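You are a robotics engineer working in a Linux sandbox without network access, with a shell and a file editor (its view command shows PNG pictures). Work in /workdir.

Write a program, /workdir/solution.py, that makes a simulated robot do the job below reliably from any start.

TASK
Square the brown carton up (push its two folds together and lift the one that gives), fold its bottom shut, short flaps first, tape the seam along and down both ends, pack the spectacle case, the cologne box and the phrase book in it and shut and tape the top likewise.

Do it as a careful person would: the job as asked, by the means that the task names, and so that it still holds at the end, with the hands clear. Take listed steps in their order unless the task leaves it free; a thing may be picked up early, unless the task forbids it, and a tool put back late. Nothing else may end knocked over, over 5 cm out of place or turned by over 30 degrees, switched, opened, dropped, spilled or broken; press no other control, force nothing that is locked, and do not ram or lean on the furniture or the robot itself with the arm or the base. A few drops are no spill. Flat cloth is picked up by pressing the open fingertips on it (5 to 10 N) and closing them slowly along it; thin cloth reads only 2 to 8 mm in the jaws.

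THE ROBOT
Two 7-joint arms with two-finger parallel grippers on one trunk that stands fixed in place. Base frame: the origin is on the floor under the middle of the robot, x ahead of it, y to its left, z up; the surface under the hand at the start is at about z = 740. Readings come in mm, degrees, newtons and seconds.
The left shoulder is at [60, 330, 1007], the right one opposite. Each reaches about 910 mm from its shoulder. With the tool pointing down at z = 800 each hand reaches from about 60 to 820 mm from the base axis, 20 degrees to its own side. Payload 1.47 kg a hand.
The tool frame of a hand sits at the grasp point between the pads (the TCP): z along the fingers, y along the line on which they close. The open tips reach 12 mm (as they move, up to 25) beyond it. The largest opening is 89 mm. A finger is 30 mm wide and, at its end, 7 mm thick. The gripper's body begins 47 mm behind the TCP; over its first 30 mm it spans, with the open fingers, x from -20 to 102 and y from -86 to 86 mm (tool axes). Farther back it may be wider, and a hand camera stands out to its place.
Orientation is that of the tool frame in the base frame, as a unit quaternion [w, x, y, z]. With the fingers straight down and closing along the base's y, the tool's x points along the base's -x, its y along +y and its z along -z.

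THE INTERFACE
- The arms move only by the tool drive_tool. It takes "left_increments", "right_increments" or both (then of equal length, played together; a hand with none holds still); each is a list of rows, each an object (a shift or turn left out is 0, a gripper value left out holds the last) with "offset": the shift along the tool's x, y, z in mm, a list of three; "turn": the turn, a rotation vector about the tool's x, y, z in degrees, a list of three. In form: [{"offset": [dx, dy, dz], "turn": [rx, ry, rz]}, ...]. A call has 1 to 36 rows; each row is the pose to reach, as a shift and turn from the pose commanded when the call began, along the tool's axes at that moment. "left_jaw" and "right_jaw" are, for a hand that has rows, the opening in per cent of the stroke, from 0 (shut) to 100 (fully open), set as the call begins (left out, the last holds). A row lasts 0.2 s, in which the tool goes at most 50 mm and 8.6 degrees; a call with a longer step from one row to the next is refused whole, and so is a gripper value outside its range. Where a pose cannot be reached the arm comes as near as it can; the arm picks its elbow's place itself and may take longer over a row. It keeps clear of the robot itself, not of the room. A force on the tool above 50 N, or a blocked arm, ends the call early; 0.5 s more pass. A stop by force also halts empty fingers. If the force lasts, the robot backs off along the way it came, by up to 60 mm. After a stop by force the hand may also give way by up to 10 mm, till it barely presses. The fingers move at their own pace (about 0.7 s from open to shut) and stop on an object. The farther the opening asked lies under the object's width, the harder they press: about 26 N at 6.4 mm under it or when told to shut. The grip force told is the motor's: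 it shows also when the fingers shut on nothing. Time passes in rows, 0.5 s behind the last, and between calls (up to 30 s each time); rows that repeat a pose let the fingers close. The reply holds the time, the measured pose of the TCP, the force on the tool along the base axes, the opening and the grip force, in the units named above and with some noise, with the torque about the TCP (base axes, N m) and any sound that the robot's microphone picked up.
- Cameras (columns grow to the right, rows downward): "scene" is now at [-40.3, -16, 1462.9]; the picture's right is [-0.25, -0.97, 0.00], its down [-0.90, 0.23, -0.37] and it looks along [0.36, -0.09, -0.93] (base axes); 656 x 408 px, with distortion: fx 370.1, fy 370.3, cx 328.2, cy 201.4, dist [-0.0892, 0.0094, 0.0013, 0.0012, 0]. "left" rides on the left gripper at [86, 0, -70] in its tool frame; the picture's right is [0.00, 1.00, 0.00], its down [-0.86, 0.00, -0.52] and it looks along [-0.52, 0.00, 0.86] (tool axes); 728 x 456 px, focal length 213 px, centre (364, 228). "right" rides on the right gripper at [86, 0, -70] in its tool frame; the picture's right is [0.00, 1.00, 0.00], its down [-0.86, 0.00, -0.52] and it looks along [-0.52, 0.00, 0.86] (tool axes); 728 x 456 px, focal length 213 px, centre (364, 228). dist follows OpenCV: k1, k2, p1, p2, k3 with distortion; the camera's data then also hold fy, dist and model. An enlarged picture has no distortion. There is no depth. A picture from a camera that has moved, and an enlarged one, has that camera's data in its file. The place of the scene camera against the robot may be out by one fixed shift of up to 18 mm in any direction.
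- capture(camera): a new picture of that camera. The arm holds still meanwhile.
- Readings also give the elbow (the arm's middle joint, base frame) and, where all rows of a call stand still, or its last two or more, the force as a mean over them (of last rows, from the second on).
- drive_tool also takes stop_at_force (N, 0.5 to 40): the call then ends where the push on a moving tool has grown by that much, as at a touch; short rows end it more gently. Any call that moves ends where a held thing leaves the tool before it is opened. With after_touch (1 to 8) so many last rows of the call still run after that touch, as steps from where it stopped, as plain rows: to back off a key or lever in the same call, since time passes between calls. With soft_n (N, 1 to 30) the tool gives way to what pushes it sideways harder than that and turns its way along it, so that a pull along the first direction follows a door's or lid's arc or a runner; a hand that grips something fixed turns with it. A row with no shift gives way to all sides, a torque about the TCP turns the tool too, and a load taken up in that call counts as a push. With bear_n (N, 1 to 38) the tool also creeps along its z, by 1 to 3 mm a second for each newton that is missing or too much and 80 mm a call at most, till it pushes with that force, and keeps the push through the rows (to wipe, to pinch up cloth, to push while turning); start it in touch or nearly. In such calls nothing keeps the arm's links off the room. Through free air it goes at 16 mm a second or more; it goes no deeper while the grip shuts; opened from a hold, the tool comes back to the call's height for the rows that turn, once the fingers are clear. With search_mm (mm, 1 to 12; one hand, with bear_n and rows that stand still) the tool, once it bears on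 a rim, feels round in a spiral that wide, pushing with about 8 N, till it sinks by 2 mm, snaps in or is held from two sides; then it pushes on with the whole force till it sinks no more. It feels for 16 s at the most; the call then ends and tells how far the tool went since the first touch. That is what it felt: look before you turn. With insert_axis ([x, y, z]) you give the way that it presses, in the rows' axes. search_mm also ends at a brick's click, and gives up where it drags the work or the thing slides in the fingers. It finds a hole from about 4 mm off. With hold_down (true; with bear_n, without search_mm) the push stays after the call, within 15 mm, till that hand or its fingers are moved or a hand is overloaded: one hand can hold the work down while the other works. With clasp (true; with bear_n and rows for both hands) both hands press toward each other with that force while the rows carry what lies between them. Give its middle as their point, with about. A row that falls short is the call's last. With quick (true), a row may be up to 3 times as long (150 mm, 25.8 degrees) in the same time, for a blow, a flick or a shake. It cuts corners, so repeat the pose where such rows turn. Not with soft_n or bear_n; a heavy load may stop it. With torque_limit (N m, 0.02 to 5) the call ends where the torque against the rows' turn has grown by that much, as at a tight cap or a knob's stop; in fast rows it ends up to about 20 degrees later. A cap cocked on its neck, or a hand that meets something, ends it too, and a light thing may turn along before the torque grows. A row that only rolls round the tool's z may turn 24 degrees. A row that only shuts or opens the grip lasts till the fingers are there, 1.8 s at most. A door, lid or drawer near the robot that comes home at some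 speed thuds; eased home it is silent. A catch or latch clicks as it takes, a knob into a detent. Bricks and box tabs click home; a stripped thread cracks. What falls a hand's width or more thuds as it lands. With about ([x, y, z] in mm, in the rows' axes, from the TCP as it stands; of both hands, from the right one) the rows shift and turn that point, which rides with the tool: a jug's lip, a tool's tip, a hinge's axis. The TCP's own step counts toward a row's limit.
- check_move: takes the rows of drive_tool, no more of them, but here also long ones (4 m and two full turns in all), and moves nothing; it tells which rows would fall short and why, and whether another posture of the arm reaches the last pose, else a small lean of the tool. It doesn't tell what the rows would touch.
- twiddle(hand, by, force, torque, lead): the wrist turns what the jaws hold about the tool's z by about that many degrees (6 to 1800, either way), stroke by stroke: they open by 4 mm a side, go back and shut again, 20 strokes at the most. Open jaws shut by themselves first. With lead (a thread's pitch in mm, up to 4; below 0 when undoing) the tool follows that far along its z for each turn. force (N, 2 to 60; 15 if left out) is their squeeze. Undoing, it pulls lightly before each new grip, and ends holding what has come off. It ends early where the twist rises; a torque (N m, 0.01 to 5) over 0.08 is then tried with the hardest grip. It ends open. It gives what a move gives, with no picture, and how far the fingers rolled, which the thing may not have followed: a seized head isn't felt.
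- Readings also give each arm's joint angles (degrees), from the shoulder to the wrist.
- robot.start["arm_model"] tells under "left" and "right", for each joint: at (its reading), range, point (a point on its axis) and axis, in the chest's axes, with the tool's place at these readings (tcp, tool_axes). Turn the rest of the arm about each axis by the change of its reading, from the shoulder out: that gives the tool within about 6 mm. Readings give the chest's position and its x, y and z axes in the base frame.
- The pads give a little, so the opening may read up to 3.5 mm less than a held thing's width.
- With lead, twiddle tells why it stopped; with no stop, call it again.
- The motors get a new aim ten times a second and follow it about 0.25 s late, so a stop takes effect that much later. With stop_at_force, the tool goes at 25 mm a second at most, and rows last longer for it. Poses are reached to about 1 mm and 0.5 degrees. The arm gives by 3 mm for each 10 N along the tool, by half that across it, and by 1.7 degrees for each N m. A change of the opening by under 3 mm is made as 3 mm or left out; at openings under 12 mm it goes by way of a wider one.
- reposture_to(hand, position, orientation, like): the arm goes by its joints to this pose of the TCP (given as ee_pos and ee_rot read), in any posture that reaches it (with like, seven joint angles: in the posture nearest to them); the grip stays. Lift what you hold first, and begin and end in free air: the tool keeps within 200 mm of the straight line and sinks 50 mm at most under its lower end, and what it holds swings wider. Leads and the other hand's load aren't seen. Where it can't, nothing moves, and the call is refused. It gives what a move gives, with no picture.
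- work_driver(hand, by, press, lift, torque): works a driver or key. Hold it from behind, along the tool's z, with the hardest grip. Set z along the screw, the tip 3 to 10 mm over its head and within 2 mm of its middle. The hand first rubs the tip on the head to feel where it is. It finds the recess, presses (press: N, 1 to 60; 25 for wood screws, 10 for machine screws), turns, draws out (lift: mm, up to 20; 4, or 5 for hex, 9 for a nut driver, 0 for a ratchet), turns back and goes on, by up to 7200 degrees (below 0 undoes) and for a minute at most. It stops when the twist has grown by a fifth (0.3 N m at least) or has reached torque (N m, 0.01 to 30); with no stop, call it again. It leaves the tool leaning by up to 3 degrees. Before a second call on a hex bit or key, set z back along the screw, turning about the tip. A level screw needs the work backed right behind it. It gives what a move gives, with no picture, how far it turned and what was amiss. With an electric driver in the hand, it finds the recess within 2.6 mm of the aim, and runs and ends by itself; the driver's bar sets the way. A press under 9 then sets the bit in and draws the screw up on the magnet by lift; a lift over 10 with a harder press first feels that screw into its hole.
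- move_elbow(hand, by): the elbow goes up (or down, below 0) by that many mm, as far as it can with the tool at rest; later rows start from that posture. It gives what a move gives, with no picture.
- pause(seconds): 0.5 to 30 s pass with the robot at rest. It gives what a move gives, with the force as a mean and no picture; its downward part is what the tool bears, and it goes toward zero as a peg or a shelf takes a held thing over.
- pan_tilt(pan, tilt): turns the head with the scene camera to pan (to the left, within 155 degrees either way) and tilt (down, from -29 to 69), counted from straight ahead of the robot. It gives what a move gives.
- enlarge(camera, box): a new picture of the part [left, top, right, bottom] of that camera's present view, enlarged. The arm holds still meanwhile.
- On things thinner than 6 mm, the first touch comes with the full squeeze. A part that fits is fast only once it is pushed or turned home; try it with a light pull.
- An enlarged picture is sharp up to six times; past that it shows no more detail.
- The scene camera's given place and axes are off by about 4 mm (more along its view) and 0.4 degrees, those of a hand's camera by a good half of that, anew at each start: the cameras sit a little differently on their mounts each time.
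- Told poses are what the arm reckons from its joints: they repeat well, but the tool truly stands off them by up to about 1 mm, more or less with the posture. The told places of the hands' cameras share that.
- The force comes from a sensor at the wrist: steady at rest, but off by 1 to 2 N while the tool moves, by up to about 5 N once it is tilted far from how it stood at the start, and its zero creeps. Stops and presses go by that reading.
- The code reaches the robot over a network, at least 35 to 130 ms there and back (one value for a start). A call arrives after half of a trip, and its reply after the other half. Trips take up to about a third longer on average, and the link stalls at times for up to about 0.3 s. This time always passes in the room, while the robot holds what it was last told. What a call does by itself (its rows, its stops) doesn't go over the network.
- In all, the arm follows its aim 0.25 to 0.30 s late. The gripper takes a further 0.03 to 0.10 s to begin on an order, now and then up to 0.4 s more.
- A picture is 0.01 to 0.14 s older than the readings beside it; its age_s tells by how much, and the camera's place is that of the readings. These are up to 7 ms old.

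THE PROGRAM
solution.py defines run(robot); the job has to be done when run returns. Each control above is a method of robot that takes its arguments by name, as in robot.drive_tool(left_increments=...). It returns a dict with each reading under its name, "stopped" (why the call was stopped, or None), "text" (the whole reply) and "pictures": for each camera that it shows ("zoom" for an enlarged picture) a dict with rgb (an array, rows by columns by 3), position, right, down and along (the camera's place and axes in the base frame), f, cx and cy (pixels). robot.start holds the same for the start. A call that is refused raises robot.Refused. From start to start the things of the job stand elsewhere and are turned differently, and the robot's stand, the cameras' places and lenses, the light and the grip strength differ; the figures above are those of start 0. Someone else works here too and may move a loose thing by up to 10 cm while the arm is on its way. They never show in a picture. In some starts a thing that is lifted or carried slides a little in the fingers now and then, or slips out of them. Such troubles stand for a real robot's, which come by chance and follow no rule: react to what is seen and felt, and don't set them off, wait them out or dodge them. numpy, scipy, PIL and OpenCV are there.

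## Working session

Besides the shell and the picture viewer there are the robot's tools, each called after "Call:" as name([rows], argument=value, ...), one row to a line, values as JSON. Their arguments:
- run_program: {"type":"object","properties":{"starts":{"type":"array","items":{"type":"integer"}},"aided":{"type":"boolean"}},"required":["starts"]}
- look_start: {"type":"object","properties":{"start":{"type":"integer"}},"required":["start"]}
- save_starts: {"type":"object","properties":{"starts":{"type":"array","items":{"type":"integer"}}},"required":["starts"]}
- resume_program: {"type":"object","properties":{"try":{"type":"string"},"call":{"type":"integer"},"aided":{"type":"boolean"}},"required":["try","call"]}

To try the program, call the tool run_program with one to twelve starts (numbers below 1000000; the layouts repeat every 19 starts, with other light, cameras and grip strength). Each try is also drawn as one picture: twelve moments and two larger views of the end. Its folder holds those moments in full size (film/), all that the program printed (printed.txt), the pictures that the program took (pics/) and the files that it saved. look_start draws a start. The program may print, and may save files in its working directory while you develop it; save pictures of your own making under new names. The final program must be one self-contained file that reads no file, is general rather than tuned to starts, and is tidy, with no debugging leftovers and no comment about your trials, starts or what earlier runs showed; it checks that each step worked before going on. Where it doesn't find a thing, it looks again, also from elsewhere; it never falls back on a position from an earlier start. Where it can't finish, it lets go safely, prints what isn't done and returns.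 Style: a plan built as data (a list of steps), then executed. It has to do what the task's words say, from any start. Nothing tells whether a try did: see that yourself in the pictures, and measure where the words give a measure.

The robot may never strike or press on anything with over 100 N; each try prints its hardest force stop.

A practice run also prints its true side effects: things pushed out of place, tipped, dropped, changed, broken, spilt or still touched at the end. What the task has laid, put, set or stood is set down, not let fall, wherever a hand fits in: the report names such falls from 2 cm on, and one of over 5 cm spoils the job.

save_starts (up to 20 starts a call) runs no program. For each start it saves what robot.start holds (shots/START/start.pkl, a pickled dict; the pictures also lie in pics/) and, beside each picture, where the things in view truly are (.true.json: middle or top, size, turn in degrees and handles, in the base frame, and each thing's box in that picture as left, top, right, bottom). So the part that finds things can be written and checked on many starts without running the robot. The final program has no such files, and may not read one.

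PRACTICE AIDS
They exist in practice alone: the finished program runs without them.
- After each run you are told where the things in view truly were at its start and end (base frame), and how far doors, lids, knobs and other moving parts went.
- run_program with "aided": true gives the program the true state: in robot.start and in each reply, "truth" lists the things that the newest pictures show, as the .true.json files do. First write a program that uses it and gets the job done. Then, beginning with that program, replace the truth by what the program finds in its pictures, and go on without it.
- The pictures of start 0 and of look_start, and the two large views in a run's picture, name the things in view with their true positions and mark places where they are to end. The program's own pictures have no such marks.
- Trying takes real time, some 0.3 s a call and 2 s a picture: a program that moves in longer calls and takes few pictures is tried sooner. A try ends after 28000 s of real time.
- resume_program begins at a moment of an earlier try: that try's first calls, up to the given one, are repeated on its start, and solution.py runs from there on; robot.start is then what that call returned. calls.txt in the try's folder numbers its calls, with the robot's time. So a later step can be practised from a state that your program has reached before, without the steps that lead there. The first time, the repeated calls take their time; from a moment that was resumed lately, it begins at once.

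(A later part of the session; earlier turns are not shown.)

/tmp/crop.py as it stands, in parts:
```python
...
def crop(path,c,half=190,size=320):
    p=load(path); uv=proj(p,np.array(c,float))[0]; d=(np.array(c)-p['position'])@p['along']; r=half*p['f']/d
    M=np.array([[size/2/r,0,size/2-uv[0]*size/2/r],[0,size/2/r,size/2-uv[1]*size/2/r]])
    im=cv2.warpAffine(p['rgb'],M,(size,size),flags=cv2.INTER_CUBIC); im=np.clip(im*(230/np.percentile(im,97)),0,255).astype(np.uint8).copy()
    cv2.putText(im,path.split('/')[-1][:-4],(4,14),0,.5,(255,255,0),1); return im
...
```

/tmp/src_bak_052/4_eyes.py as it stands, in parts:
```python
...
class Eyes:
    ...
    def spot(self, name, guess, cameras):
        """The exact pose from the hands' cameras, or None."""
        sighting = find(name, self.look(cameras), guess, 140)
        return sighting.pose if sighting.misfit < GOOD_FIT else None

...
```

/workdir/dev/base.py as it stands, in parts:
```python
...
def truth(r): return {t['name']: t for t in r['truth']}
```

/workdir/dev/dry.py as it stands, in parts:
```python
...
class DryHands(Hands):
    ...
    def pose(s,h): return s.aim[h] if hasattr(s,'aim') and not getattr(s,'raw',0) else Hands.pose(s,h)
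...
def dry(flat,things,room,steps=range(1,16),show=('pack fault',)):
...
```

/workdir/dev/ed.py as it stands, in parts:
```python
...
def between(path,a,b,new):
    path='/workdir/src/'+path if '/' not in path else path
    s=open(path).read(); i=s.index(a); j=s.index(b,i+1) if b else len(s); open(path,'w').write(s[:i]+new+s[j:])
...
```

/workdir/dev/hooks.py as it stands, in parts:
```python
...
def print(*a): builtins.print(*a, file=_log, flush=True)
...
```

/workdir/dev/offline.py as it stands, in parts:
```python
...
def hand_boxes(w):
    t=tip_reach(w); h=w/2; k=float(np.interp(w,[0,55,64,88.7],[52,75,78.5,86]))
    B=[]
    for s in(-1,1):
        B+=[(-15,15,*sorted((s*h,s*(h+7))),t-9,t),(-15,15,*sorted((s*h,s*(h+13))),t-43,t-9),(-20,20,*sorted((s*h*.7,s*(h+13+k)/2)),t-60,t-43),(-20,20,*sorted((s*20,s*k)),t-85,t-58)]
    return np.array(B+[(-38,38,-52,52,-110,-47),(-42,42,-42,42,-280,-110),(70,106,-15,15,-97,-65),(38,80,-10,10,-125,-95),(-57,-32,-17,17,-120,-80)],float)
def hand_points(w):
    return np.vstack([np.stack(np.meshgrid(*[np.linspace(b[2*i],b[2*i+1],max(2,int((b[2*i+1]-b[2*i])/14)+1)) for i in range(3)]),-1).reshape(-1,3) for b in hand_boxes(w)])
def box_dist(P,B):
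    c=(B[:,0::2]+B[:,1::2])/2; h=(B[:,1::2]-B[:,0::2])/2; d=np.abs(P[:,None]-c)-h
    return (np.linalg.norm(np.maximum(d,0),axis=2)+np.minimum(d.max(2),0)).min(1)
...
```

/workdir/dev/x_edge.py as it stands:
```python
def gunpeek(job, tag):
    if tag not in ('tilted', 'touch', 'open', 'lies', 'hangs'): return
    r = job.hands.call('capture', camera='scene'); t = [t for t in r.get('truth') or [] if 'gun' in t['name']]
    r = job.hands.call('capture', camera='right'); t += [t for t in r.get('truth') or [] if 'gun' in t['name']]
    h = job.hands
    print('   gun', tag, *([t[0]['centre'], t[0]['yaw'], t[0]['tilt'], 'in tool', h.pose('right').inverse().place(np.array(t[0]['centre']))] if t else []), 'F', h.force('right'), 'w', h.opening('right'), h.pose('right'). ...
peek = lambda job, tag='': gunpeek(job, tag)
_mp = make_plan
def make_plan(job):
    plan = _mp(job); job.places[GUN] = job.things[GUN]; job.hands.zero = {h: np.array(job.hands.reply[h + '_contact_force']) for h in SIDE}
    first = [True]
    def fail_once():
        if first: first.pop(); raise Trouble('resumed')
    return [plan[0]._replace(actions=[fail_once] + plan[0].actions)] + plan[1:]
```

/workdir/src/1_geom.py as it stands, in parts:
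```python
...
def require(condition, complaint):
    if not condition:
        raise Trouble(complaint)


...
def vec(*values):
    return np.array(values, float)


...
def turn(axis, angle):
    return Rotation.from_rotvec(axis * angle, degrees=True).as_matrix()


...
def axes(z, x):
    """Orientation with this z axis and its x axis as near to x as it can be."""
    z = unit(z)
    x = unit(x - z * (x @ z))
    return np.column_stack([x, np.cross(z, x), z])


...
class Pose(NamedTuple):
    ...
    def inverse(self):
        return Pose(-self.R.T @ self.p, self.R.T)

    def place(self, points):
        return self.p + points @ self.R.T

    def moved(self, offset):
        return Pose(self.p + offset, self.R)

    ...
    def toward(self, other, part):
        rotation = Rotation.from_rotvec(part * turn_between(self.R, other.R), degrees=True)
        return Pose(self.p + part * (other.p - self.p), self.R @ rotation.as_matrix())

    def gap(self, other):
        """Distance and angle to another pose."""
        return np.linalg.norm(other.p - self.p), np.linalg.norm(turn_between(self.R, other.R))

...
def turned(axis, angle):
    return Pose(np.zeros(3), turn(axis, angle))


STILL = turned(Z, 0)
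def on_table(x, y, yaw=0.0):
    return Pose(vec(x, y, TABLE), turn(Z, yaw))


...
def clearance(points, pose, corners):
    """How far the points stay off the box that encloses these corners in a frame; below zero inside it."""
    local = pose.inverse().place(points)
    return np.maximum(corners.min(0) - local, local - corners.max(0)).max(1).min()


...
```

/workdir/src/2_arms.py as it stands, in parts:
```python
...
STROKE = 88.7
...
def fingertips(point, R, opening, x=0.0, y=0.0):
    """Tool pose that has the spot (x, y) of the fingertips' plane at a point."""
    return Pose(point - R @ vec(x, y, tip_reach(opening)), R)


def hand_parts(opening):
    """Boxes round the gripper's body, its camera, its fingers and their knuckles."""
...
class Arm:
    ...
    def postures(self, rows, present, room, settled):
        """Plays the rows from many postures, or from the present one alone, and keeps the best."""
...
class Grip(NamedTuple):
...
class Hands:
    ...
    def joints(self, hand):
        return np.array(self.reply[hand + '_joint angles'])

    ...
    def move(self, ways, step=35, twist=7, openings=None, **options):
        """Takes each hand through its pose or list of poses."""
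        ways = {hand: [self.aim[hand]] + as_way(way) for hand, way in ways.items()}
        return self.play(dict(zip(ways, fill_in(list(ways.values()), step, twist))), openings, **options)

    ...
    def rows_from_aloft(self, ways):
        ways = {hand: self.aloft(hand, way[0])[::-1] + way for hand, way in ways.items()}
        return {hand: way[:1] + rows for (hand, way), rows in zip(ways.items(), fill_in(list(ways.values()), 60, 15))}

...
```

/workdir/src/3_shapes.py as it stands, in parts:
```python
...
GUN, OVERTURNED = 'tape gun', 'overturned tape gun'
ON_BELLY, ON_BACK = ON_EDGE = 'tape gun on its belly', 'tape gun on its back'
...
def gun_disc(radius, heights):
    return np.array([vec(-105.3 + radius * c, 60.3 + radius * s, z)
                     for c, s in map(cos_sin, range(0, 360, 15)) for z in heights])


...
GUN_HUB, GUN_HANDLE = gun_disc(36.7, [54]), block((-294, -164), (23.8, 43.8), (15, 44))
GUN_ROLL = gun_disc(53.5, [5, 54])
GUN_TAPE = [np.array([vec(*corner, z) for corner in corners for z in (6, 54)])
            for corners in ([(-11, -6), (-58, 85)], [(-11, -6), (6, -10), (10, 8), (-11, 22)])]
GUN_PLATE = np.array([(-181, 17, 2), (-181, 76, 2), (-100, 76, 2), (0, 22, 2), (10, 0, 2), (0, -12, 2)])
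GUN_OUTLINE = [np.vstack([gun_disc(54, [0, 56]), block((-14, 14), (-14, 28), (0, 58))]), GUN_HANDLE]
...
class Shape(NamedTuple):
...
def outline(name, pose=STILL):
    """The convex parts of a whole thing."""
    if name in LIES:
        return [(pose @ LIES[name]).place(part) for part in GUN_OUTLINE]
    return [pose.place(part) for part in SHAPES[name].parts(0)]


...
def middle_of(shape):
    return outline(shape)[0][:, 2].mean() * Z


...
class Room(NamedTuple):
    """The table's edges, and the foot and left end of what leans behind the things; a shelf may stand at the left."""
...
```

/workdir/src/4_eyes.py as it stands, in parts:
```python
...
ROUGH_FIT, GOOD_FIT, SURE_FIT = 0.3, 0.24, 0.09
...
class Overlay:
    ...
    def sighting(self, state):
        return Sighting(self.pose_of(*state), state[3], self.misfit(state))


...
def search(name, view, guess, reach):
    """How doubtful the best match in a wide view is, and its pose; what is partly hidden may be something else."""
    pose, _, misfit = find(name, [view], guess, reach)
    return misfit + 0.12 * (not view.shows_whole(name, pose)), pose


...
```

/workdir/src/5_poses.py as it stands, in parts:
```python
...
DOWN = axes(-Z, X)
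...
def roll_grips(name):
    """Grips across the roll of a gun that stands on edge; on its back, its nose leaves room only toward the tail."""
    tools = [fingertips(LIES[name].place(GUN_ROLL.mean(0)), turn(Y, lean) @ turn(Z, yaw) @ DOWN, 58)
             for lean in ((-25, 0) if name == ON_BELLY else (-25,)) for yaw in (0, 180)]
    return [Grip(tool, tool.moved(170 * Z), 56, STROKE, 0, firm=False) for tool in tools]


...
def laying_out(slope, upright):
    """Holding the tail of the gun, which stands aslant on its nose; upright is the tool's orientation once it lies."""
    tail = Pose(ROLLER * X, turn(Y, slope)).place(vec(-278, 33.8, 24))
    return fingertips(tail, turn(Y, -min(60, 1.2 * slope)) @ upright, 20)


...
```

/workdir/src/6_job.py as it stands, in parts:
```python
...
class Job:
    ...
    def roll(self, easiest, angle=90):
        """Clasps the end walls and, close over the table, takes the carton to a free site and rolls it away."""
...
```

```bash
cd /workdir; cut -c1-190 runs/079_start154/log.txt | head -70
```

```text
== 4 tape the bottom call 142 t 416
Could not tape the bottom: resumed.
   144 l q [-42 -38  -5 123  -3  95 -46] fault 0.13
   148 r q [-53 -38   1 123   1  94 -52] fault 0.07
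   see bottom folded [s] at [ 372.9 -258.5] -4.4 bend 24 misfit 0.03 moved 6 err [3.4 0.5] 0.6
   see spectacle case [s] at [413.1  36.8] 0.6 bend 0 misfit 0.04 moved 0 err [1.1 2.8] 0.6
   see cologne box [s] at [404.8 -58.2] 4.6 bend 0 misfit 0.02 moved 0 err [2.8 1.8] 0.6
   see phrase book [s] at [601.3  13.8] 62.0 bend 0 misfit 0.02 moved 0 err [-0.7  4.8] -1.0
   see tape gun [s] at [ 433.4 -574.3] 133.6 bend 0 misfit 0.32 moved 318
   see overturned tape gun [s] at [ 465.4 -719.3] 114.0 bend 16 misfit 0.33 moved 271 err [  95.9 -460.3] 119.0
   see tape gun on its belly [s] at [ 744.5 -795.4] -21.3 bend -0 misfit 0.02 moved 116 err [ 375.  -536.4] -16.3
   see tape gun on its back [s] at [ 566.7 -693.8] 131.6 bend -0 misfit 0.34 moved 167 err [ 197.2 -434.8] 136.6
pack fault 0.09846374872250739
   156 r q [-42  23   1  68   8  65 -21] fault 0.10
   see tape gun on its belly [r] at [ 736.  -798.9] -22.5 bend 1 misfit 0.03 moved 9
   167 r q [  13  -17  -57  107   14   40 -107] fault 0.24
   gun tilted [462.0, -772.0, 890.0] 46.0 45 in tool [-37.    0.5  17.9] F [-0.6  0.4 -4.8] w 58.1 [ 466.9 -737.3  911.6]
seated at -4.968999272654287
   gun touch [468.0, -780.0, 787.0] 49.0 45 in tool [-42.1   1.8  29.6] F [-0.8  0.4 -3.8] w 58.1 [ 466.3 -737.9  816.5]
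   gun open [461.0, -772.0, 785.0] 50.0 34 in tool [-39.4  -7.2  23.9] F [-0.7  0.5 -1.9] w 88.9 [ 466.4 -737.9  816.4]
   gun lies [451.0, -761.0, 769.0] 53.0 0 in tool [-40.4 -32.9  98.3] F [-0.7  0.3 -1.1] w 88.9 [ 414.8 -723.5  867.3]
   185 r q [-32 -39 -11 123  -7  95 -41] fault 0.13
   see bottom folded [s] at [ 372.8 -258.4] -4.4 bend 24 misfit 0.03 moved 0 err [3.3 0.6] 0.6
   see spectacle case [s] at [413.1  36.8] 0.6 bend 0 misfit 0.04 moved 0 err [1.1 2.8] 0.6
   see cologne box [s] at [404.8 -58.2] 4.6 bend 0 misfit 0.02 moved 0 err [2.8 1.8] 0.6
   see phrase book [s] at [601.3  13.8] 62.0 bend 0 misfit 0.02 moved 0 err [-0.7  4.8] -1.0
   see tape gun [s] at [ 583.4 -682.2] 53.5 bend -0 misfit 0.06 moved 150
   see overturned tape gun [s] at [ 432.5 -853.8] -143.6 bend -0 misfit 0.39 moved 347 err [  63.  -594.8] -138.6
   see tape gun on its belly [s] at [ 418.9 -619.5] 81.5 bend 4 misfit 0.36 moved 320 err [  49.4 -360.5] 86.5
   see tape gun on its back [s] at [ 489.6 -641.6] 79.4 bend 0 misfit 0.17 moved 247 err [ 120.1 -382.6] 84.4
   193 l q [ 30 -14   2 113  30  67 110] fault 0.17
   194 r q [-32 -16  -9 108  23 105  56] fault 0.09
   see bottom taped [lr] at [ 367.3 -258.8] -3.3 bend 6 misfit 0.06 moved 5 err [-2.7 -0.3] 1.7
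   tape left [105 105 105 104 105 105 105 100 105]
   tape right [105 105 104 105 104 104 105  68  70]
== 5 leave the tape gun in its place call 199 t 492
   201 l q [-42 -38  -5 123  -3  95 -46] fault 0.17
   205 r q [ -63   25   -7   65   43  113 -115] fault 0.69
   see tape gun [r] at [ 579.6 -674.6] 53.4 bend -0 misfit 0.05 moved 8 err [3.9 2.7] 0.4
   inhand tape gun [-1.   0.4  0. ] 0.8 misfit 0.04 true centre [ 34.4 -17.8  37.7]
   217 r q [-43  -8   2 103  33  51 -50] fault 0.65
   inhand tape gun [-2.2  0.1 -0.1] -2.6 misfit 0.03 true centre [ 30.4 -19.1  40.3]
   223 >> heard: thud
   223 >> stopped in row 1 (right hand): the held thing left the tool; the commanded pose is now the measured one
   at ['return_gun:1688', 'put_back:1494', 'lower_load:1483', 'move:404', 'play:362', 'check_load:392'] call 223
Could not leave the tape gun in its place: the tape gun slipped out of the fingers.
   225 r q [-50 -38   0 123   0  95 -50] fault 0.08
   see bottom taped [s] at [ 373.2 -259.7] -4.0 bend -0 misfit 0.03 moved 6 err [ 3.7 -0.7] 1.0
   see spectacle case [s] at [413.1  36.8] 0.6 bend 0 misfit 0.04 moved 0 err [1.1 2.8] 0.6
   see cologne box [s] at [404.8 -58.2] 4.6 bend 0 misfit 0.02 moved 0 err [2.8 1.8] 0.6
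   see phrase book [s] at [602.1  14.1] 61.4 bend -0 misfit 0.02 moved 1 err [0.1 5.1] -1.6
   see tape gun [s] at [ 790.7 -652.7] 11.2 bend -0 misfit 0.02 moved 64
   see overturned tape gun [s] at [ 568.2 -668.9] 167.0 bend -0 misfit 0.31 moved 165 err [ 198.7 -409.9] 172.0
   see tape gun on its belly [s] at [ 677.1 -472.8] 50.3 bend -0 misfit 0.29 moved 215 err [ 307.6 -213.8] 55.3
   see tape gun on its back [s] at [ 730.5 -582.7] 31.8 bend 3 misfit 0.21 moved 98 err [ 361.  -323.7] 36.8
   233 r q [-43   7   1  95  43  55 -71] fault 0.62
   see tape gun [r] at [ 785.9 -655.7] 10.4 bend 0 misfit 0.04 moved 6 err [ 5.7 -1. ] 0.4
   inhand tape gun [-1.3  0.7 -0.4] 0.9 misfit 0.03 true centre [ 33.8 -19.4  37.3]
   245 r q [-42  -8   1 103  33  51 -50] fault 0.56
   inhand tape gun [-0.7  0.3 -2.1] -0.8 misfit 0.03 true centre [ 33.4 -18.8  37.7]
seated at 1.2015717620217856
```

```bash
cd /workdir; dev/build quiet from=78:4 s=158 to=6 extra=dev/x_edge.py
```

```text
resume 078_start158 142
```

Call:
resume_program(try="078_start158", call=160, aided=true)

```text
start 158: the program ran to its end; ended at 455 s after 82 calls; force stops 0; side effects: none; picture: runs/080_start158/film.png
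truly, at the start (base frame, mm): brown carton middle [523.0, -201.0, 742.0], turned -89.0 degrees; spectacle case middle [407.0, 57.0, 757.0], turned 166.0 degrees; brown carton inside top [481.0, -201.0, 813.0], turned -89.0 degrees; cologne box middle [552.0, 103.0, 758.0], turned 152.0 degrees; phrase book middle [676.0, -10.0, 753.0], turned 25.0 degrees; brown carton back bottom flap middle [441.0, -342.0, 751.0], turned to 0.0 degrees (shut 90.0, open 0.0); brown carton front bottom flap middle [440.0, -202.0, 742.0], turned to 0.0 degrees (shut 90.0, open 0.0); brown carton left bottom flap middle [443.0, -167.0, 748.0], turned to 0.0 degrees (shut 90.0, open 0.0); brown carton back wall middle [525.0, -341.0, 751.0], turned to 178.0 degrees (shut 90.0, open 0.0); brown carton left wall middle [523.0, -166.0, 748.0], turned to 2.0 degrees (shut 90.0, open 0.0); brown carton back top flap middle [609.0, -340.0, 751.0], turned to 0.0 degrees (shut 90.0, open 0.0); brown carton front top flap middle [607.0, -200.0, 742.0], turned to 0.0 degrees (shut 90.0, open 0.0); brown carton left top flap middle [603.0, -165.0, 748.0], turned to 0.0 degrees (shut 90.0, open 0.0); grey paperback book middle [830.0, 320.0, 1055.0], turned -84.0 degrees
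truly, at the end (base frame, mm): brown carton middle [323.0, -246.0, 859.0], turned -92.0 degrees; spectacle case middle [407.0, 57.0, 757.0], turned 166.0 degrees; brown carton inside top [395.0, -248.0, 901.0], turned -92.0 degrees; cologne box middle [552.0, 103.0, 758.0], turned 152.0 degrees; phrase book middle [676.0, -10.0, 753.0], turned 25.0 degrees; red tape gun middle [546.0, -714.0, 817.0], turned 107.0 degrees; brown carton right wall middle [392.0, -358.0, 859.0], turned to 87.2 degrees (shut 90.0, open 0.0); brown carton right bottom flap middle [395.0, -323.0, 899.0], turned to 96.4 degrees (shut 90.0, open 0.0); brown carton back bottom flap middle [438.0, -256.0, 928.0], turned to 53.3 degrees (shut 90.0, open 0.0); brown carton right top flap middle [392.0, -358.0, 779.0], turned to 0.0 degrees (shut 90.0, open 0.0); brown carton front bottom flap middle [352.0, -247.0, 929.0], turned to 52.3 degrees (shut 90.0, open 0.0); brown carton back wall middle [467.0, -257.0, 859.0], turned to 92.8 degrees (shut 90.0, open 0.0)
truly, parts that move: brown carton back bottom flap turns from 90 (shut) to 0 (open) degrees: 0 at the start, 0 to 90.5 on the way, 53.3 at the end; brown carton front bottom flap turns from 90 (shut) to 0 (open) degrees: 0 at the start, 0 to 89 on the way, 52.3 at the end; brown carton left bottom flap turns from 90 (shut) to 0 (open) degrees: 0 at the start, 0 to 162.7 on the way, 96.9 at the end; brown carton back wall turns from 90 (shut) to 0 (open) degrees: 178 at the start, 52.6 to 178 on the way, 92.8 at the end; brown carton left wall turns from 90 (shut) to 0 (open) degrees: 2 at the start, 2 to 127.4 on the way, 87.2 at the end; brown carton back top flap turns from 90 (shut) to 0 (open) degrees: 0 at the start, 0 to 2.8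 on the way, 2 at the end; brown carton front top flap turns from 90 (shut) to 0 (open) degrees: 0 at the start, -0.9 to 0.5 on the way, -0.2 at the end; brown carton left top flap turns from 90 (shut) to 0 (open) degrees: 0 at the start, 0 to 0 on the way, 0 at the end
```

```bash
cd /workdir; grep -v "see spec\|see colo\|see phrase" runs/080_start158/log.txt | cut -c1-170 | head -60
```

```text
== 4 tape the bottom call 142 t 300
Could not tape the bottom: resumed.
   144 r q [-42 -38  -5 123  -3  95 -46] fault 0.11
   see bottom folded [s] at [ 402.2 -248.5] -1.7 bend 4 misfit 0.02 moved 8
   see tape gun [s] at [ 587.  -590.1] 107.3 bend 4 misfit 0.43 moved 102
   see overturned tape gun [s] at [ 782.  -905.4] -57.4 bend 0 misfit 0.59 moved 327
   see tape gun on its belly [s] at [ 520.3 -636.7] 111.7 bend -0 misfit 0.48 moved 174
   see tape gun on its back [s] at [ 597.9 -633.4] 108.2 bend 0 misfit 0.04 moved 100
pack fault 82.41091462694719
   152 r q [-34  17   0  67   0  94 -35] fault 0.07
   see tape gun on its back [r] at [ 591.  -624.6] 108.2 bend 10 misfit 0.03 moved 11
   see tape gun on its back [r] at [ 545.5 -853.4] -73.5 bend 9 misfit 0.28 moved 295 err [ 150.5 -601.9] -71.5
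   171 >> right hand out of reach, approached as far as the arm can: row 25 (row 25: joint 7 at its end (1 is at the shoulder); short by 5.0 mm and 7.0 degrees)
   at ['recover:1695', 'retrieve_gun:1677', 'lay_flat:1645', 'choose_grip:1423', 'draw_clear:1451', 'aim_at:1454', 'home_in:1162', 'move:404', 'play:369'] call 171
Could not tape the bottom: a pose is out of reach.
   174 r q [-76 -40  15 123   9  96 -63] fault 0.25
   see bottom folded [s] at [ 401.7 -247.3] -1.4 bend 2 misfit 0.03 moved 1
   see tape gun [s] at [ 369.8 -474.4] 128.4 bend -0 misfit 1.00 moved 340
   see overturned tape gun [s] at [ 413.9 -664.5] 139.3 bend 0 misfit 0.36 moved 284
   see tape gun on its belly [s] at [ 509.1 -622. ] 97.7 bend -0 misfit 0.23 moved 182
   see tape gun on its back [s] at [ 501.9 -567.7] 127.6 bend -0 misfit 0.21 moved 188
   see tape gun [s] at [ 442.4 -440.5] 114.8 bend 0 misfit 1.00 moved 289
   see overturned tape gun [s] at [ 635.1 -942.4] -85.1 bend 0 misfit 1.00 moved 355
   see tape gun on its belly [s] at [ 516.2 -627.1] 95.9 bend 0 misfit 1.00 moved 176
   see tape gun on its back [s] at [ 375.6 -547.6] 153.7 bend -0 misfit 1.00 moved 316
   see tape gun [s] at [ 651.4 -696.7] 104.3 bend 8 misfit 0.12 moved 111
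   see overturned tape gun [s] at [  737.  -1052.4] -75.0 bend -0 misfit 0.22 moved 463
   see tape gun on its belly [s] at [ 501.4 -673.6] 119.4 bend 10 misfit 0.25 moved 204
   see tape gun on its back [s] at [  660.1 -1038. ] -75.4 bend 0 misfit 0.14 moved 447
   see tape gun [s] at [ 688.7 -651.8] 34.8 bend 0 misfit 1.00 moved 60
   see overturned tape gun [s] at [ 359.4 -634.5] 154.8 bend 0 misfit 1.00 moved 332
   see tape gun on its belly [s] at [ 504.3 -946.3] -125.2 bend 0 misfit 1.00 moved 400
   see tape gun on its back [s] at [ 471.7 -551.9] 134.8 bend 0 misfit 1.00 moved 221
   188 l q [ 42  -7   4 107 -23  61  54] fault 0.14
   see tape gun [l] at [ 498.2 -890.5] -89.0 bend 7 misfit 1.00 moved 354
   see overturned tape gun [l] at [ 478.8 -598.6] 70.8 bend 28 misfit 0.24 moved 210 err [  83.8 -347.1] 72.8
   see tape gun on its belly [l] at [ 604.2 -898.9] -76.4 bend 0 misfit 0.11 moved 319 err [ 209.2 -647.4] -74.4
   see tape gun on its back [l] at [ 558.2 -632.8] 90.8 bend -0 misfit 0.10 moved 137 err [ 163.2 -381.3] 92.8
   193 r q [-38 -31  12 128  23  56 -35] fault 0.07
   see tape gun [r] at [ 619.  -683.2] 93.7 bend 0 misfit 0.31 moved 115 err [  32.1 -113.7] -13.3
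   see overturned tape gun [r] at [ 688.8 -796.6] -53.6 bend 16 misfit 0.47 moved 205 err [ 293.8 -545.1] -51.6
   see tape gun on its belly [r] at [ 484.  -610.4] 106.0 bend 10 misfit 0.20 moved 206 err [  89.  -358.9] 108.0
   see tape gun on its back [r] at [ 588.3 -737.2] 103.6 bend 10 misfit 0.17 moved 177 err [ 193.3 -485.7] 105.6
pack fault 95.13614266107113
   198 l q [-15 -42 -20 122 -13  97 -33] fault 0.14
   202 r q [-43   7   0  95  -1  42   2] fault 0.08
   see tape gun on its back [r] at [ 557.  -839.1] -73.5 bend -2 misfit 0.19 moved 107
   see tape gun on its back [r] at [ 493.2 -582.1] 136.8 bend -0 misfit 0.21 moved 265 err [  98.2 -330.6] 138.8
   209 >> right hand out of reach, approached as far as the arm can: row 6 (row 6: joint 7 at its end (1 is at the shoulder); short by 2.0 mm and 5.0 degrees)
   at ['recover:1695', 'retrieve_gun:1677', 'lay_flat:1645', 'choose_grip:1423', 'draw_clear:1445', 'reach_for:1460', 'aim_at:1454', 'home_in:1162', 'move:404', 'play:369
Could not tape the bottom: a pose is out of reach.
   210 >> right hand out of reach, approached as far as the arm can: row 4 (row 4: the arm would meet the robot's body; short by 13.0 mm and 0.0 degrees)
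   211 >> right hand out of reach, approached as far as the arm can: row 1 (row 1: the arm would meet the robot's body; short by 42.0 mm and 0.0 degrees)
   212 >> right hand out of reach, approached as far as the arm can: row 1 (row 1: the arm would meet the robot's body; short by 42.0 mm and 0.0 degrees)
   at ['recover:1692', 'back_out:451', 'withdraw:446'] call 212
Could not tape the bottom: the hands cannot be withdrawn.
   213 >> right hand out of reach, approached as far as the arm can: row 2 (row 2: the arm would meet the robot's body; short by 29.0 mm and 0.0 degrees)
   214 >> right hand out of reach, approached as far as the arm can: row 1 (row 1: the arm would meet the robot's body; short by 42.0 mm and 0.0 degrees)
   215 >> right hand out of reach, approached as far as the arm can: row 1 (row 1: the arm would meet the robot's body; short by 42.0 mm and 0.0 degrees)
   at ['recover:1692', 'back_out:451', 'withdraw:446'] call 215
```

```bash
cd /workdir; ls runs/080_start158/pics | grep png | tr '\n' ' '; python3 - <<'E'
import json,sys,glob
sys.path.insert(0,'/tmp'); from crop import *
for l in open('/workdir/runs/080_start158/truth.jsonl'):
    x=json.loads(l)
    for t in x['truth']:
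        if 'gun' in t['name']: print(x['n'],t['centre'],t['yaw'],t['tilt'],t['handles'],t['foot_top_z'])
ps=[p for p in sorted(glob.glob('/workdir/runs/080_start158/pics/*.png')) if not p.split('/')[-1].startswith('000')]
ims=[crop(p,(560,-714,800),200,300) for p in ps][:12]
while len(ims)%4: ims.append(ims[0]*0)
Image.fromarray(np.vstack([np.hstack(ims[i:i+4]) for i in range(0,len(ims),4)])).save('/tmp/s.png')
E
sed -n '/^22[0-9] /p;/^23[0-9] /p' runs/080_start158/calls.txt | head -3; tail -5 runs/080_start158/printed.txt | cut -c1-200
```

```text
199_scene.png 201_scene.png 206_right.png 222_right.png 232_scene.png 234_scene.png 236_scene.png 238_scene.png 240_scene.png 245_left.png 250_right.png 260_right.png 262_right.png 156 [597.0, -744.0, 789.0] 108.0 90 [[625.0, -833.0, 772.0]] [676.0, 903.0]
170 [546.0, -714.0, 817.0] 107.0 90 [[569.0, -788.0, 873.0]] [695.0, 940.0]
197 [546.0, -714.0, 817.0] 107.0 90 [[569.0, -788.0, 873.0]] [694.0, 940.0]
206 [546.0, -714.0, 817.0] 107.0 90 [[569.0, -788.0, 873.0]] [694.0, 940.0]
208 [546.0, -714.0, 817.0] 107.0 90 [[569.0, -788.0, 873.0]] [694.0, 940.0]
220 410.0 s reposture_to
221 410.1 s check_move
222 411.7 s drive_tool
```

View /tmp/s.png

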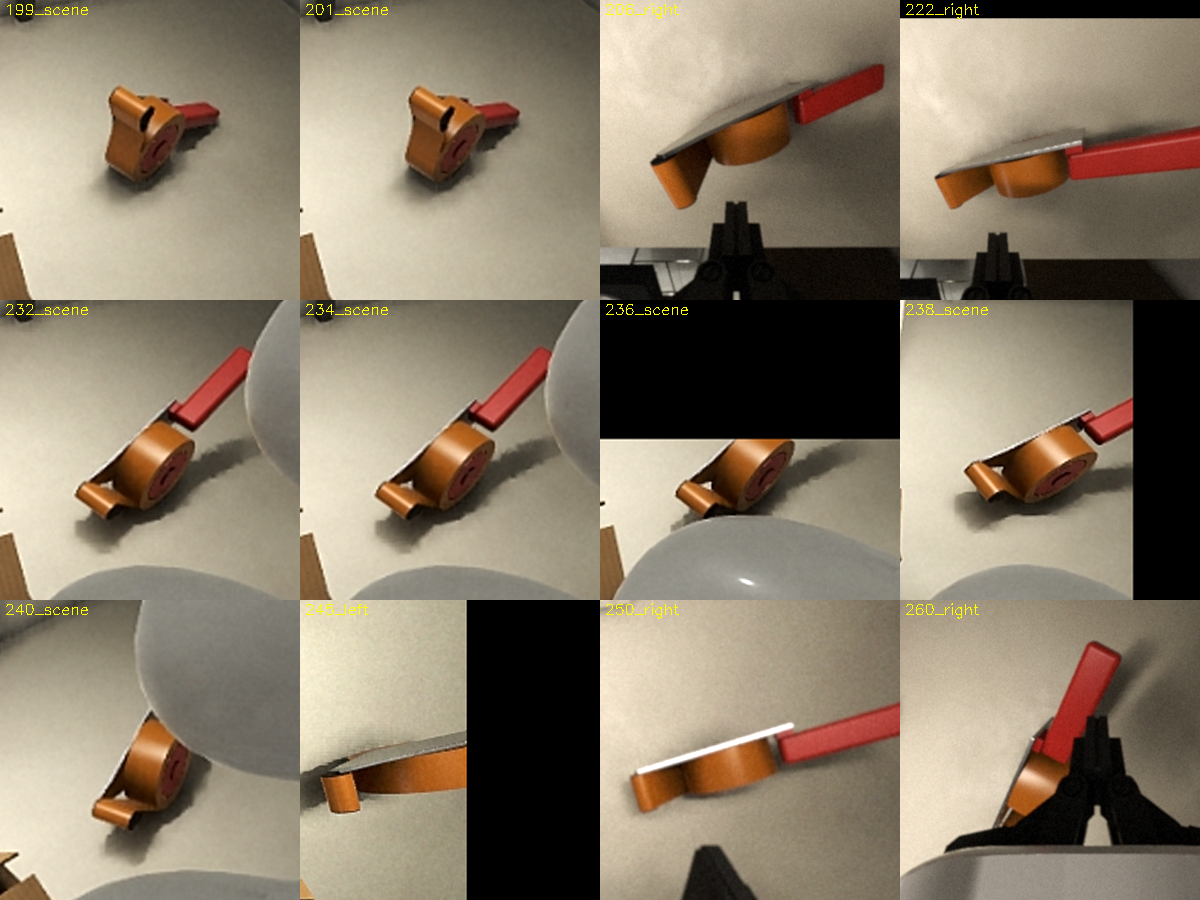

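```bash
cd /workdir; grep -l "cannot be withdrawn" runs/*/log.txt; grep -h "^Could not" runs/06[3-9]*/log.txt runs/07*/log.txt | sed 's/.*: //' | sort | uniq -c | sort -rn; python3 - <<'E'
import glob,json,re,numpy as np
# how far do things turn between a guess and the sighting in home_in (reach 140)?
out=[]
for d in sorted(glob.glob('/workdir/runs/06[3-9]*')+glob.glob('/workdir/runs/07[0-8]*')):
    try: L=[json.loads(l) for l in open(d+'/looks.jsonl')]
    except Exception: continue
    S=[l for l in open(d+'/log.txt') if l.startswith('   see ')]
    for k,s in zip(L,S):
        m=re.search(r'\] (-?[\d.]+) bend .* misfit ([\d.]+)',s)
        if k['reach']==140 and float(m[2])<.3:
            a=abs((float(m[1])-k['guess'][2]+180)%360-180); out.append((a,d[-13:],k['shape'],k['n'],m[2]))
print(len(out)); print(*sorted(out,reverse=True)[:14],sep='\n')
E
```

```text
runs/053_start50/log.txt
runs/080_start158/log.txt
     20 the tape gun slipped out of the fingers.
     14 the phrase book slipped out of the fingers.
     12 something is in the way.
     12 "overturned tape gun" is not where it was seen.
     10 a pose is out of reach.
      7 the cologne box slipped out of the fingers.
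      6 the left arm has no posture for it.
      4 the spectacle case slipped out of the fingers.
      4 the spectacle case is not well in the fingers.
      3 the tape gun is nowhere to be seen.
      2 the phrase book is not well in the fingers.
      2 the phrase book does not go in.
      2 the cologne box is not well in the fingers.
      1 the force on the tool passed its limit at 50 N (the readings are from after the stop); the commanded pose is now the measured one.
      1 the cologne box does not go in.
      1 resumed.
2643
(170.7376414020655, '/078_start154', 'overturned tape gun', 281, '0.24')
(170.40299857022023, '/078_start154', 'overturned tape gun', 375, '0.25')
(169.69023422062008, '/078_start154', 'overturned tape gun', 317, '0.24')
(169.4330400169025, '/078_start154', 'overturned tape gun', 265, '0.24')
(169.2410817116197, '/078_start154', 'overturned tape gun', 339, '0.23')
(92.9008587562223, '/064_start110', 'flat', 73, '0.20')
(92.18901372653869, '/078_start172', 'flat', 79, '0.23')
(92.0812948411803, '/067_start115', 'flat', 68, '0.25')
(91.81642973338688, 's/063_start99', 'flat', 70, '0.25')
(91.37093182005242, '/078_start155', 'flat', 81, '0.25')
(91.33199349705797, '/078_start156', 'flat', 89, '0.25')
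(91.30176617206166, '/078_start159', 'flat', 78, '0.25')
(90.65595127060419, '/072_start128', 'flat', 70, '0.24')
(90.51383783656297, '/067_start119', 'flat', 94, '0.26')
```

```bash
cd /workdir; dev/do <<'E'
sub(S,"GUN, OVERTURNED = 'tape gun', 'overturned tape gun'\nON_BELLY, ON_BACK = ON_EDGE = 'tape gun on its belly', 'tape gun on its back'","GUN, OVERTURNED = 'tape gun', 'overturned tape gun'\nON_BELLY, ON_BACK, ON_ROLL = ON_EDGE = 'tape gun on its belly', 'tape gun on its back', 'tape gun on its roll'")
between(S,"# The ways in which it can come to rest.","class Shape(NamedTuple):",'''

def resting(pose, parts):
    """The pose, at the height where the lowest of these parts is on the table."""
    return pose.moved(-pose.place(np.vstack(parts))[:, 2].min() * Z)


# The ways in which the gun can come to rest.
LIES = {name: resting(turned(Y, pitch) @ turned(X, roll), GUN_OUTLINE) for name, pitch, roll in [
    (GUN, 0, 0), (OVERTURNED, -4, 180), (ON_BELLY, -7.4, 90), (ON_BACK, -21, -90), (ON_ROLL, 26, -90)]}


''')
sub(S,'''    pose = turned(Y, angle) @ STILL.moved(-middle_of(shape))
    return pose.moved(-np.vstack(outline(shape, pose))[:, 2].min() * Z)
''','''    return resting(turned(Y, angle) @ STILL.moved(-middle_of(shape)), outline(shape))
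''')
between(P,"def roll_grips(name):","def laying_out(",'''def roll_grips(name):
    """Grips across the roll of a gun that stands on edge, as far as its nose and handle leave room."""
    lie = LIES[name]
    tips = lie.place(GUN_ROLL.mean(0)) + (0 if name == ON_BELLY else vec(-8, 0, 20))
    spine = lie.place(np.vstack([np.linspace(GUN_PLATE[-1], GUN_PLATE[0], 12), np.linspace(*GUN_HANDLE[::7], 12)]))
    tools = [fingertips(tips, turn(Y, lean) @ turn(Z, yaw) @ DOWN, 56) for lean in (-25, 0, 25) for yaw in (0, 180)]
    return [Grip(tool, tool.moved(190 * Z), 56, STROKE, 0, firm=False) for tool in tools
            if all(clearance(spine, tool, part) > 2 for part in hand_parts(56)[:2])]


def past_balance(name):
    """Pose of a gun that stood on edge and is tipped so far that it must sink onto its side plate."""
    return resting(LIES[name].toward(STILL, 0.5), GUN_OUTLINE) @ LIES[name].inverse()


''')
sub(J,'''            require(sighting.misfit < ROUGH_FIT, f'"{name}" is not where it was seen')
            self.hands.move(hover(sighting.pose))
            distance, angle = guess.gap(sighting.pose)
''','''            distance, angle = guess.gap(sighting.pose)
            require(sighting.misfit < ROUGH_FIT and angle < 60, f'"{name}" is not where it was seen')
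            self.hands.move(hover(sighting.pose))
''')
E
cat > /tmp/t6.py <<'E'
exec(open('/workdir/dev/dry.py').read())
h=DryHands(); room=Room(210,230,640,0)
for n,l in LIES.items(): print(n,l.p,l.place(vec(-141.5,50.2,29)),l.place(vec(-232,33.8,29)))
for name in ON_EDGE:
    print(name,'past balance: lowest roll/handle/plate',[round(past_balance(name).place(LIES[name].place(p))[:,2].min()) for p in (GUN_ROLL,GUN_HANDLE,GUN_PLATE)])
    for g in roll_grips(name):
        t=past_balance(name)@g.tool
        own=np.vstack([np.linspace(a,b,12) for part in (GUN_PLATE,GUN_TAPE[1],GUN_HANDLE) for a,b in zip(part,np.roll(part,1,0))]+[gun_disc(53.5,[5,30,54])])
        own=g.tool.inverse().place(LIES[name].place(own)); F=[];G=[]
        for c in ((340,-300),(378,-250),(410,-200)):
            carton=on_table(*c); spot=on_table(c[0]+200,c[1]-420,45 if name==ON_BELLY else -10)
            down=spot@t; way=[down.moved(90*Z),down,down@STILL.moved(-70*Z)]
            P=h.arms['right'].postures(h.rows_from_aloft({'right':way})['right'],h.joints('right'),room,False)
            G.append(clearance(P.links[0][:,4:15].reshape(-1,3),carton,np.vstack(outline('bottom folded')))-50); F.append(P.faults[0])
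        print('  z,x',g.tool.R[0,2].round(1),g.tool.R[0,0].round(1),'lowest of hand',[round(t.place(hand_points(w))[:,2].min()) for w in (56,88)],'own gap',round(box_dist(own,hand_boxes(56)[8:]).min()),'fault',np.array(F),'gap',np.array(G))
E
python3 /tmp/t6.py
```

```text
tape gun [0. 0. 0.] [-141.5   50.2   29. ] [-232.    33.8   29. ]
overturned tape gun [ 0.  0. 67.] [-139.1  -50.2   28.2] [-229.4  -33.8   21.9]
tape gun on its belly [ 0.   0.  15.7] [-146.8  -29.    47.2] [-234.4  -29.    19.3]
tape gun on its back [  0.    0.  147.7] [-114.1   29.    50.2] [-204.5   29.    33. ]
tape gun on its roll [ 0.   0.  61.9] [-149.2   29.    78.8] [-223.3   29.   133.2]
tape gun on its belly past balance: lowest roll/handle/plate [12, 19, 4]
  z,x 0.4 0.9 lowest of hand [38, 33] own gap 16 fault [0.2 0.2 0.2] gap [177.2 210.8 160.9]
  z,x 0.4 -0.9 lowest of hand [38, 33] own gap 16 fault [0.2 0.2 0.2] gap [128.4 137.2 140. ]
  z,x 0.0 1.0 lowest of hand [42, 38] own gap 16 fault [0.2 0.2 0.1] gap [ 69.8  91.8 137.3]
  z,x 0.0 -1.0 lowest of hand [42, 38] own gap 16 fault [0.2 0.2 0.3] gap [70.  91.1  1.7]
  z,x -0.4 0.9 lowest of hand [38, 32] own gap 16 fault [0.1 0.1 0.1] gap [60. 60. 60.]
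  z,x -0.4 -0.9 lowest of hand [38, 32] own gap 16 fault [0.3 0.3 0.4] gap [ 17.   16.3 -38.4]
tape gun on its back past balance: lowest roll/handle/plate [4, 26, 15]
  z,x 0.4 0.9 lowest of hand [46, 41] own gap 32 fault [0.2 0.1 0.1] gap [156.4 163.1 168.7]
  z,x 0.4 -0.9 lowest of hand [46, 41] own gap 32 fault [0.2 0.2 0.2] gap [155.7 163.8 167.7]
  z,x 0.0 1.0 lowest of hand [48, 43] own gap 2 fault [0.2 0.2 0.1] gap [ 99.3 132.5 155.2]
  z,x 0.0 -1.0 lowest of hand [48, 43] own gap 9 fault [0.2 0.2 0.2] gap [ 99.7 128.9 151.8]
tape gun on its roll past balance: lowest roll/handle/plate [4, 73, 28]
  z,x 0.4 0.9 lowest of hand [42, 36] own gap -2 fault [0.1 0.1 0.1] gap [137.6 141.8 144.8]
  z,x 0.0 1.0 lowest of hand [46, 42] own gap 17 fault [0.2 0.1 0.1] gap [162.2 170.7 176.2]
  z,x 0.0 -1.0 lowest of hand [46, 42] own gap 16 fault [0.2 0.2 0.2] gap [162.1 170.8 174.5]
  z,x -0.4 0.9 lowest of hand [45, 40] own gap 25 fault [0.2 0.2 0.1] gap [107.2 127.7 152.5]
  z,x -0.4 -0.9 lowest of hand [45, 40] own gap 25 fault [0.3 0.2 0.2] gap [107.3 122.  144.8]
```

```bash
cd /workdir; dev/do <<'E'
between(P,"def roll_grips(name):","def past_balance(",'''def roll_grips(name):
    """Grips across the roll of a gun that stands on edge, as deep as the side plate asks and allows."""
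    along = LIES[name].R[:, 0]
    down = np.cross(Y, along)
    tips = LIES[name].place(GUN_ROLL.mean(0)) - (0 if name == ON_BELLY else 22) * down
    tools = [fingertips(tips, turn(Y, lean) @ axes(down, side * along), 56) for lean in (-15, 15) for side in (1, -1)]
    return [Grip(tool, tool.moved(190 * Z), 56, STROKE, 0, firm=False) for tool in tools]


''')
E
python3 /tmp/t6.py | tail -15;  dev/build quiet from=78:4 s=158 to=6 extra=dev/x_edge.py
```

```text
tape gun on its belly past balance: lowest roll/handle/plate [12, 19, 4]
  z,x 0.4 0.9 lowest of hand [39, 34] own gap 16 fault [0.2 0.2 0.2] gap [173.2 133.1 154. ]
  z,x 0.4 -0.9 lowest of hand [39, 34] own gap 16 fault [0.2 0.2 0.2] gap [119.7 130.3 142.5]
  z,x -0.1 1.0 lowest of hand [41, 36] own gap 16 fault [0.1 0.1 0.1] gap [109.3 109.3 109.3]
  z,x -0.1 -1.0 lowest of hand [41, 36] own gap 16 fault [0.2 0.3 0.3] gap [ 73.  -13.5  45.9]
tape gun on its back past balance: lowest roll/handle/plate [4, 26, 15]
  z,x 0.6 0.8 lowest of hand [44, 39] own gap 32 fault [0.1 0.1 0.1] gap [152.1 161.6 167.1]
  z,x 0.6 -0.8 lowest of hand [44, 39] own gap 32 fault [0.2 0.2 0.2] gap [148.6 159.8 167.5]
  z,x 0.1 1.0 lowest of hand [49, 45] own gap 12 fault [0.2 0.2 0.1] gap [136.6 156.4 169.8]
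  z,x 0.1 -1.0 lowest of hand [49, 45] own gap 15 fault [0.2 0.2 0.2] gap [133.9 147.6 166.9]
tape gun on its roll past balance: lowest roll/handle/plate [4, 73, 28]
  z,x -0.2 1.0 lowest of hand [49, 44] own gap 32 fault [0.2 0.1 0.1] gap [147.1 165.2 180.9]
  z,x -0.2 -1.0 lowest of hand [49, 44] own gap 32 fault [0.2 0.2 0.3] gap [145.7 147.8 165.7]
  z,x -0.7 0.8 lowest of hand [43, 38] own gap 12 fault [36.  24.6 21.7] gap [ 81.1 100.  157.4]
  z,x -0.7 -0.8 lowest of hand [43, 38] own gap 15 fault [36.4 25.8 22.1] gap [103.3 100.1 153.6]
resume 078_start158 142
```

Call:
resume_program(try="078_start158", call=160, aided=true)

```text
start 158: the program ran to its end; ended at 512 s after 125 calls; force stops 0; side effects: none; picture: runs/081_start158/film.png
truly, at the start (base frame, mm): brown carton middle [523.0, -201.0, 742.0], turned -89.0 degrees; spectacle case middle [407.0, 57.0, 757.0], turned 166.0 degrees; brown carton inside top [481.0, -201.0, 813.0], turned -89.0 degrees; cologne box middle [552.0, 103.0, 758.0], turned 152.0 degrees; phrase book middle [676.0, -10.0, 753.0], turned 25.0 degrees; brown carton back bottom flap middle [441.0, -342.0, 751.0], turned to 0.0 degrees (shut 90.0, open 0.0); brown carton front bottom flap middle [440.0, -202.0, 742.0], turned to 0.0 degrees (shut 90.0, open 0.0); brown carton left bottom flap middle [443.0, -167.0, 748.0], turned to 0.0 degrees (shut 90.0, open 0.0); brown carton back wall middle [525.0, -341.0, 751.0], turned to 178.0 degrees (shut 90.0, open 0.0); brown carton left wall middle [523.0, -166.0, 748.0], turned to 2.0 degrees (shut 90.0, open 0.0); brown carton back top flap middle [609.0, -340.0, 751.0], turned to 0.0 degrees (shut 90.0, open 0.0); brown carton front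 top flap middle [607.0, -200.0, 742.0], turned to 0.0 degrees (shut 90.0, open 0.0); brown carton left top flap middle [603.0, -165.0, 748.0], turned to 0.0 degrees (shut 90.0, open 0.0); grey paperback book middle [830.0, 320.0, 1055.0], turned -84.0 degrees
truly, at the end (base frame, mm): brown carton middle [323.0, -248.0, 859.0], turned -92.0 degrees; spectacle case middle [407.0, 57.0, 757.0], turned 166.0 degrees; brown carton inside top [394.0, -250.0, 901.0], turned -92.0 degrees; cologne box middle [552.0, 103.0, 758.0], turned 152.0 degrees; phrase book middle [676.0, -10.0, 753.0], turned 25.0 degrees; brown carton right bottom flap middle [394.0, -325.0, 899.0], turned to 96.4 degrees (shut 90.0, open 0.0); brown carton left bottom flap middle [395.0, -182.0, 899.0], turned to 96.9 degrees (shut 90.0, open 0.0); brown carton right wall middle [391.0, -360.0, 859.0], turned to 87.2 degrees (shut 90.0, open 0.0); brown carton left wall middle [398.0, -146.0, 859.0], turned to 87.2 degrees (shut 90.0, open 0.0); brown carton back bottom flap middle [430.0, -257.0, 907.0], turned to 90.5 degrees (shut 90.0, open 0.0); brown carton front bottom flap middle [358.0, -249.0, 907.0], turned to 90.5 degrees (shut 90.0, open 0.0); brown carton back wall middle [466.0, -258.0, 859.0], turned to 92.8 degrees (shut 90.0, open 0.0); brown carton right top flap middle [391.0, -360.0, 779.0], turned to 0.0 degrees (shut 90.0, open 0.0); brown carton left top flap middle [398.0, -146.0, 779.0], turned to 0.0 degrees (shut 90.0, open 0.0); brown carton back top flap middle [465.0, -258.0, 775.0], turned to 1.2 degrees (shut 90.0, open 0.0); brown carton front top flap middle [323.0, -248.0, 775.0], turned to 0.5 degrees (shut 90.0, open 0.0)
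truly, parts that move: brown carton back bottom flap turns from 90 (shut) to 0 (open) degrees: 0 at the start, 0 to 90.5 on the way, 90.5 at the end; brown carton front bottom flap turns from 90 (shut) to 0 (open) degrees: 0 at the start, 0 to 90.5 on the way, 90.5 at the end; brown carton left bottom flap turns from 90 (shut) to 0 (open) degrees: 0 at the start, 0 to 96.9 on the way, 96.9 at the end; brown carton back wall turns from 90 (shut) to 0 (open) degrees: 178 at the start, 92.8 to 178 on the way, 92.8 at the end; brown carton left wall turns from 90 (shut) to 0 (open) degrees: 2 at the start, 2 to 87.2 on the way, 87.2 at the end; brown carton back top flap turns from 90 (shut) to 0 (open) degrees: 0 at the start, 0 to 2 on the way, 1.2 at the end; brown carton front top flap turns from 90 (shut) to 0 (open) degrees: 0 at the start, -0.9 to 1.4 on the way, 0.5 at the end; brown carton left top flap turns from 90 (shut) to 0 (open) degrees: 0 at the start, 0 to 0 on the way, 0 at the end
```

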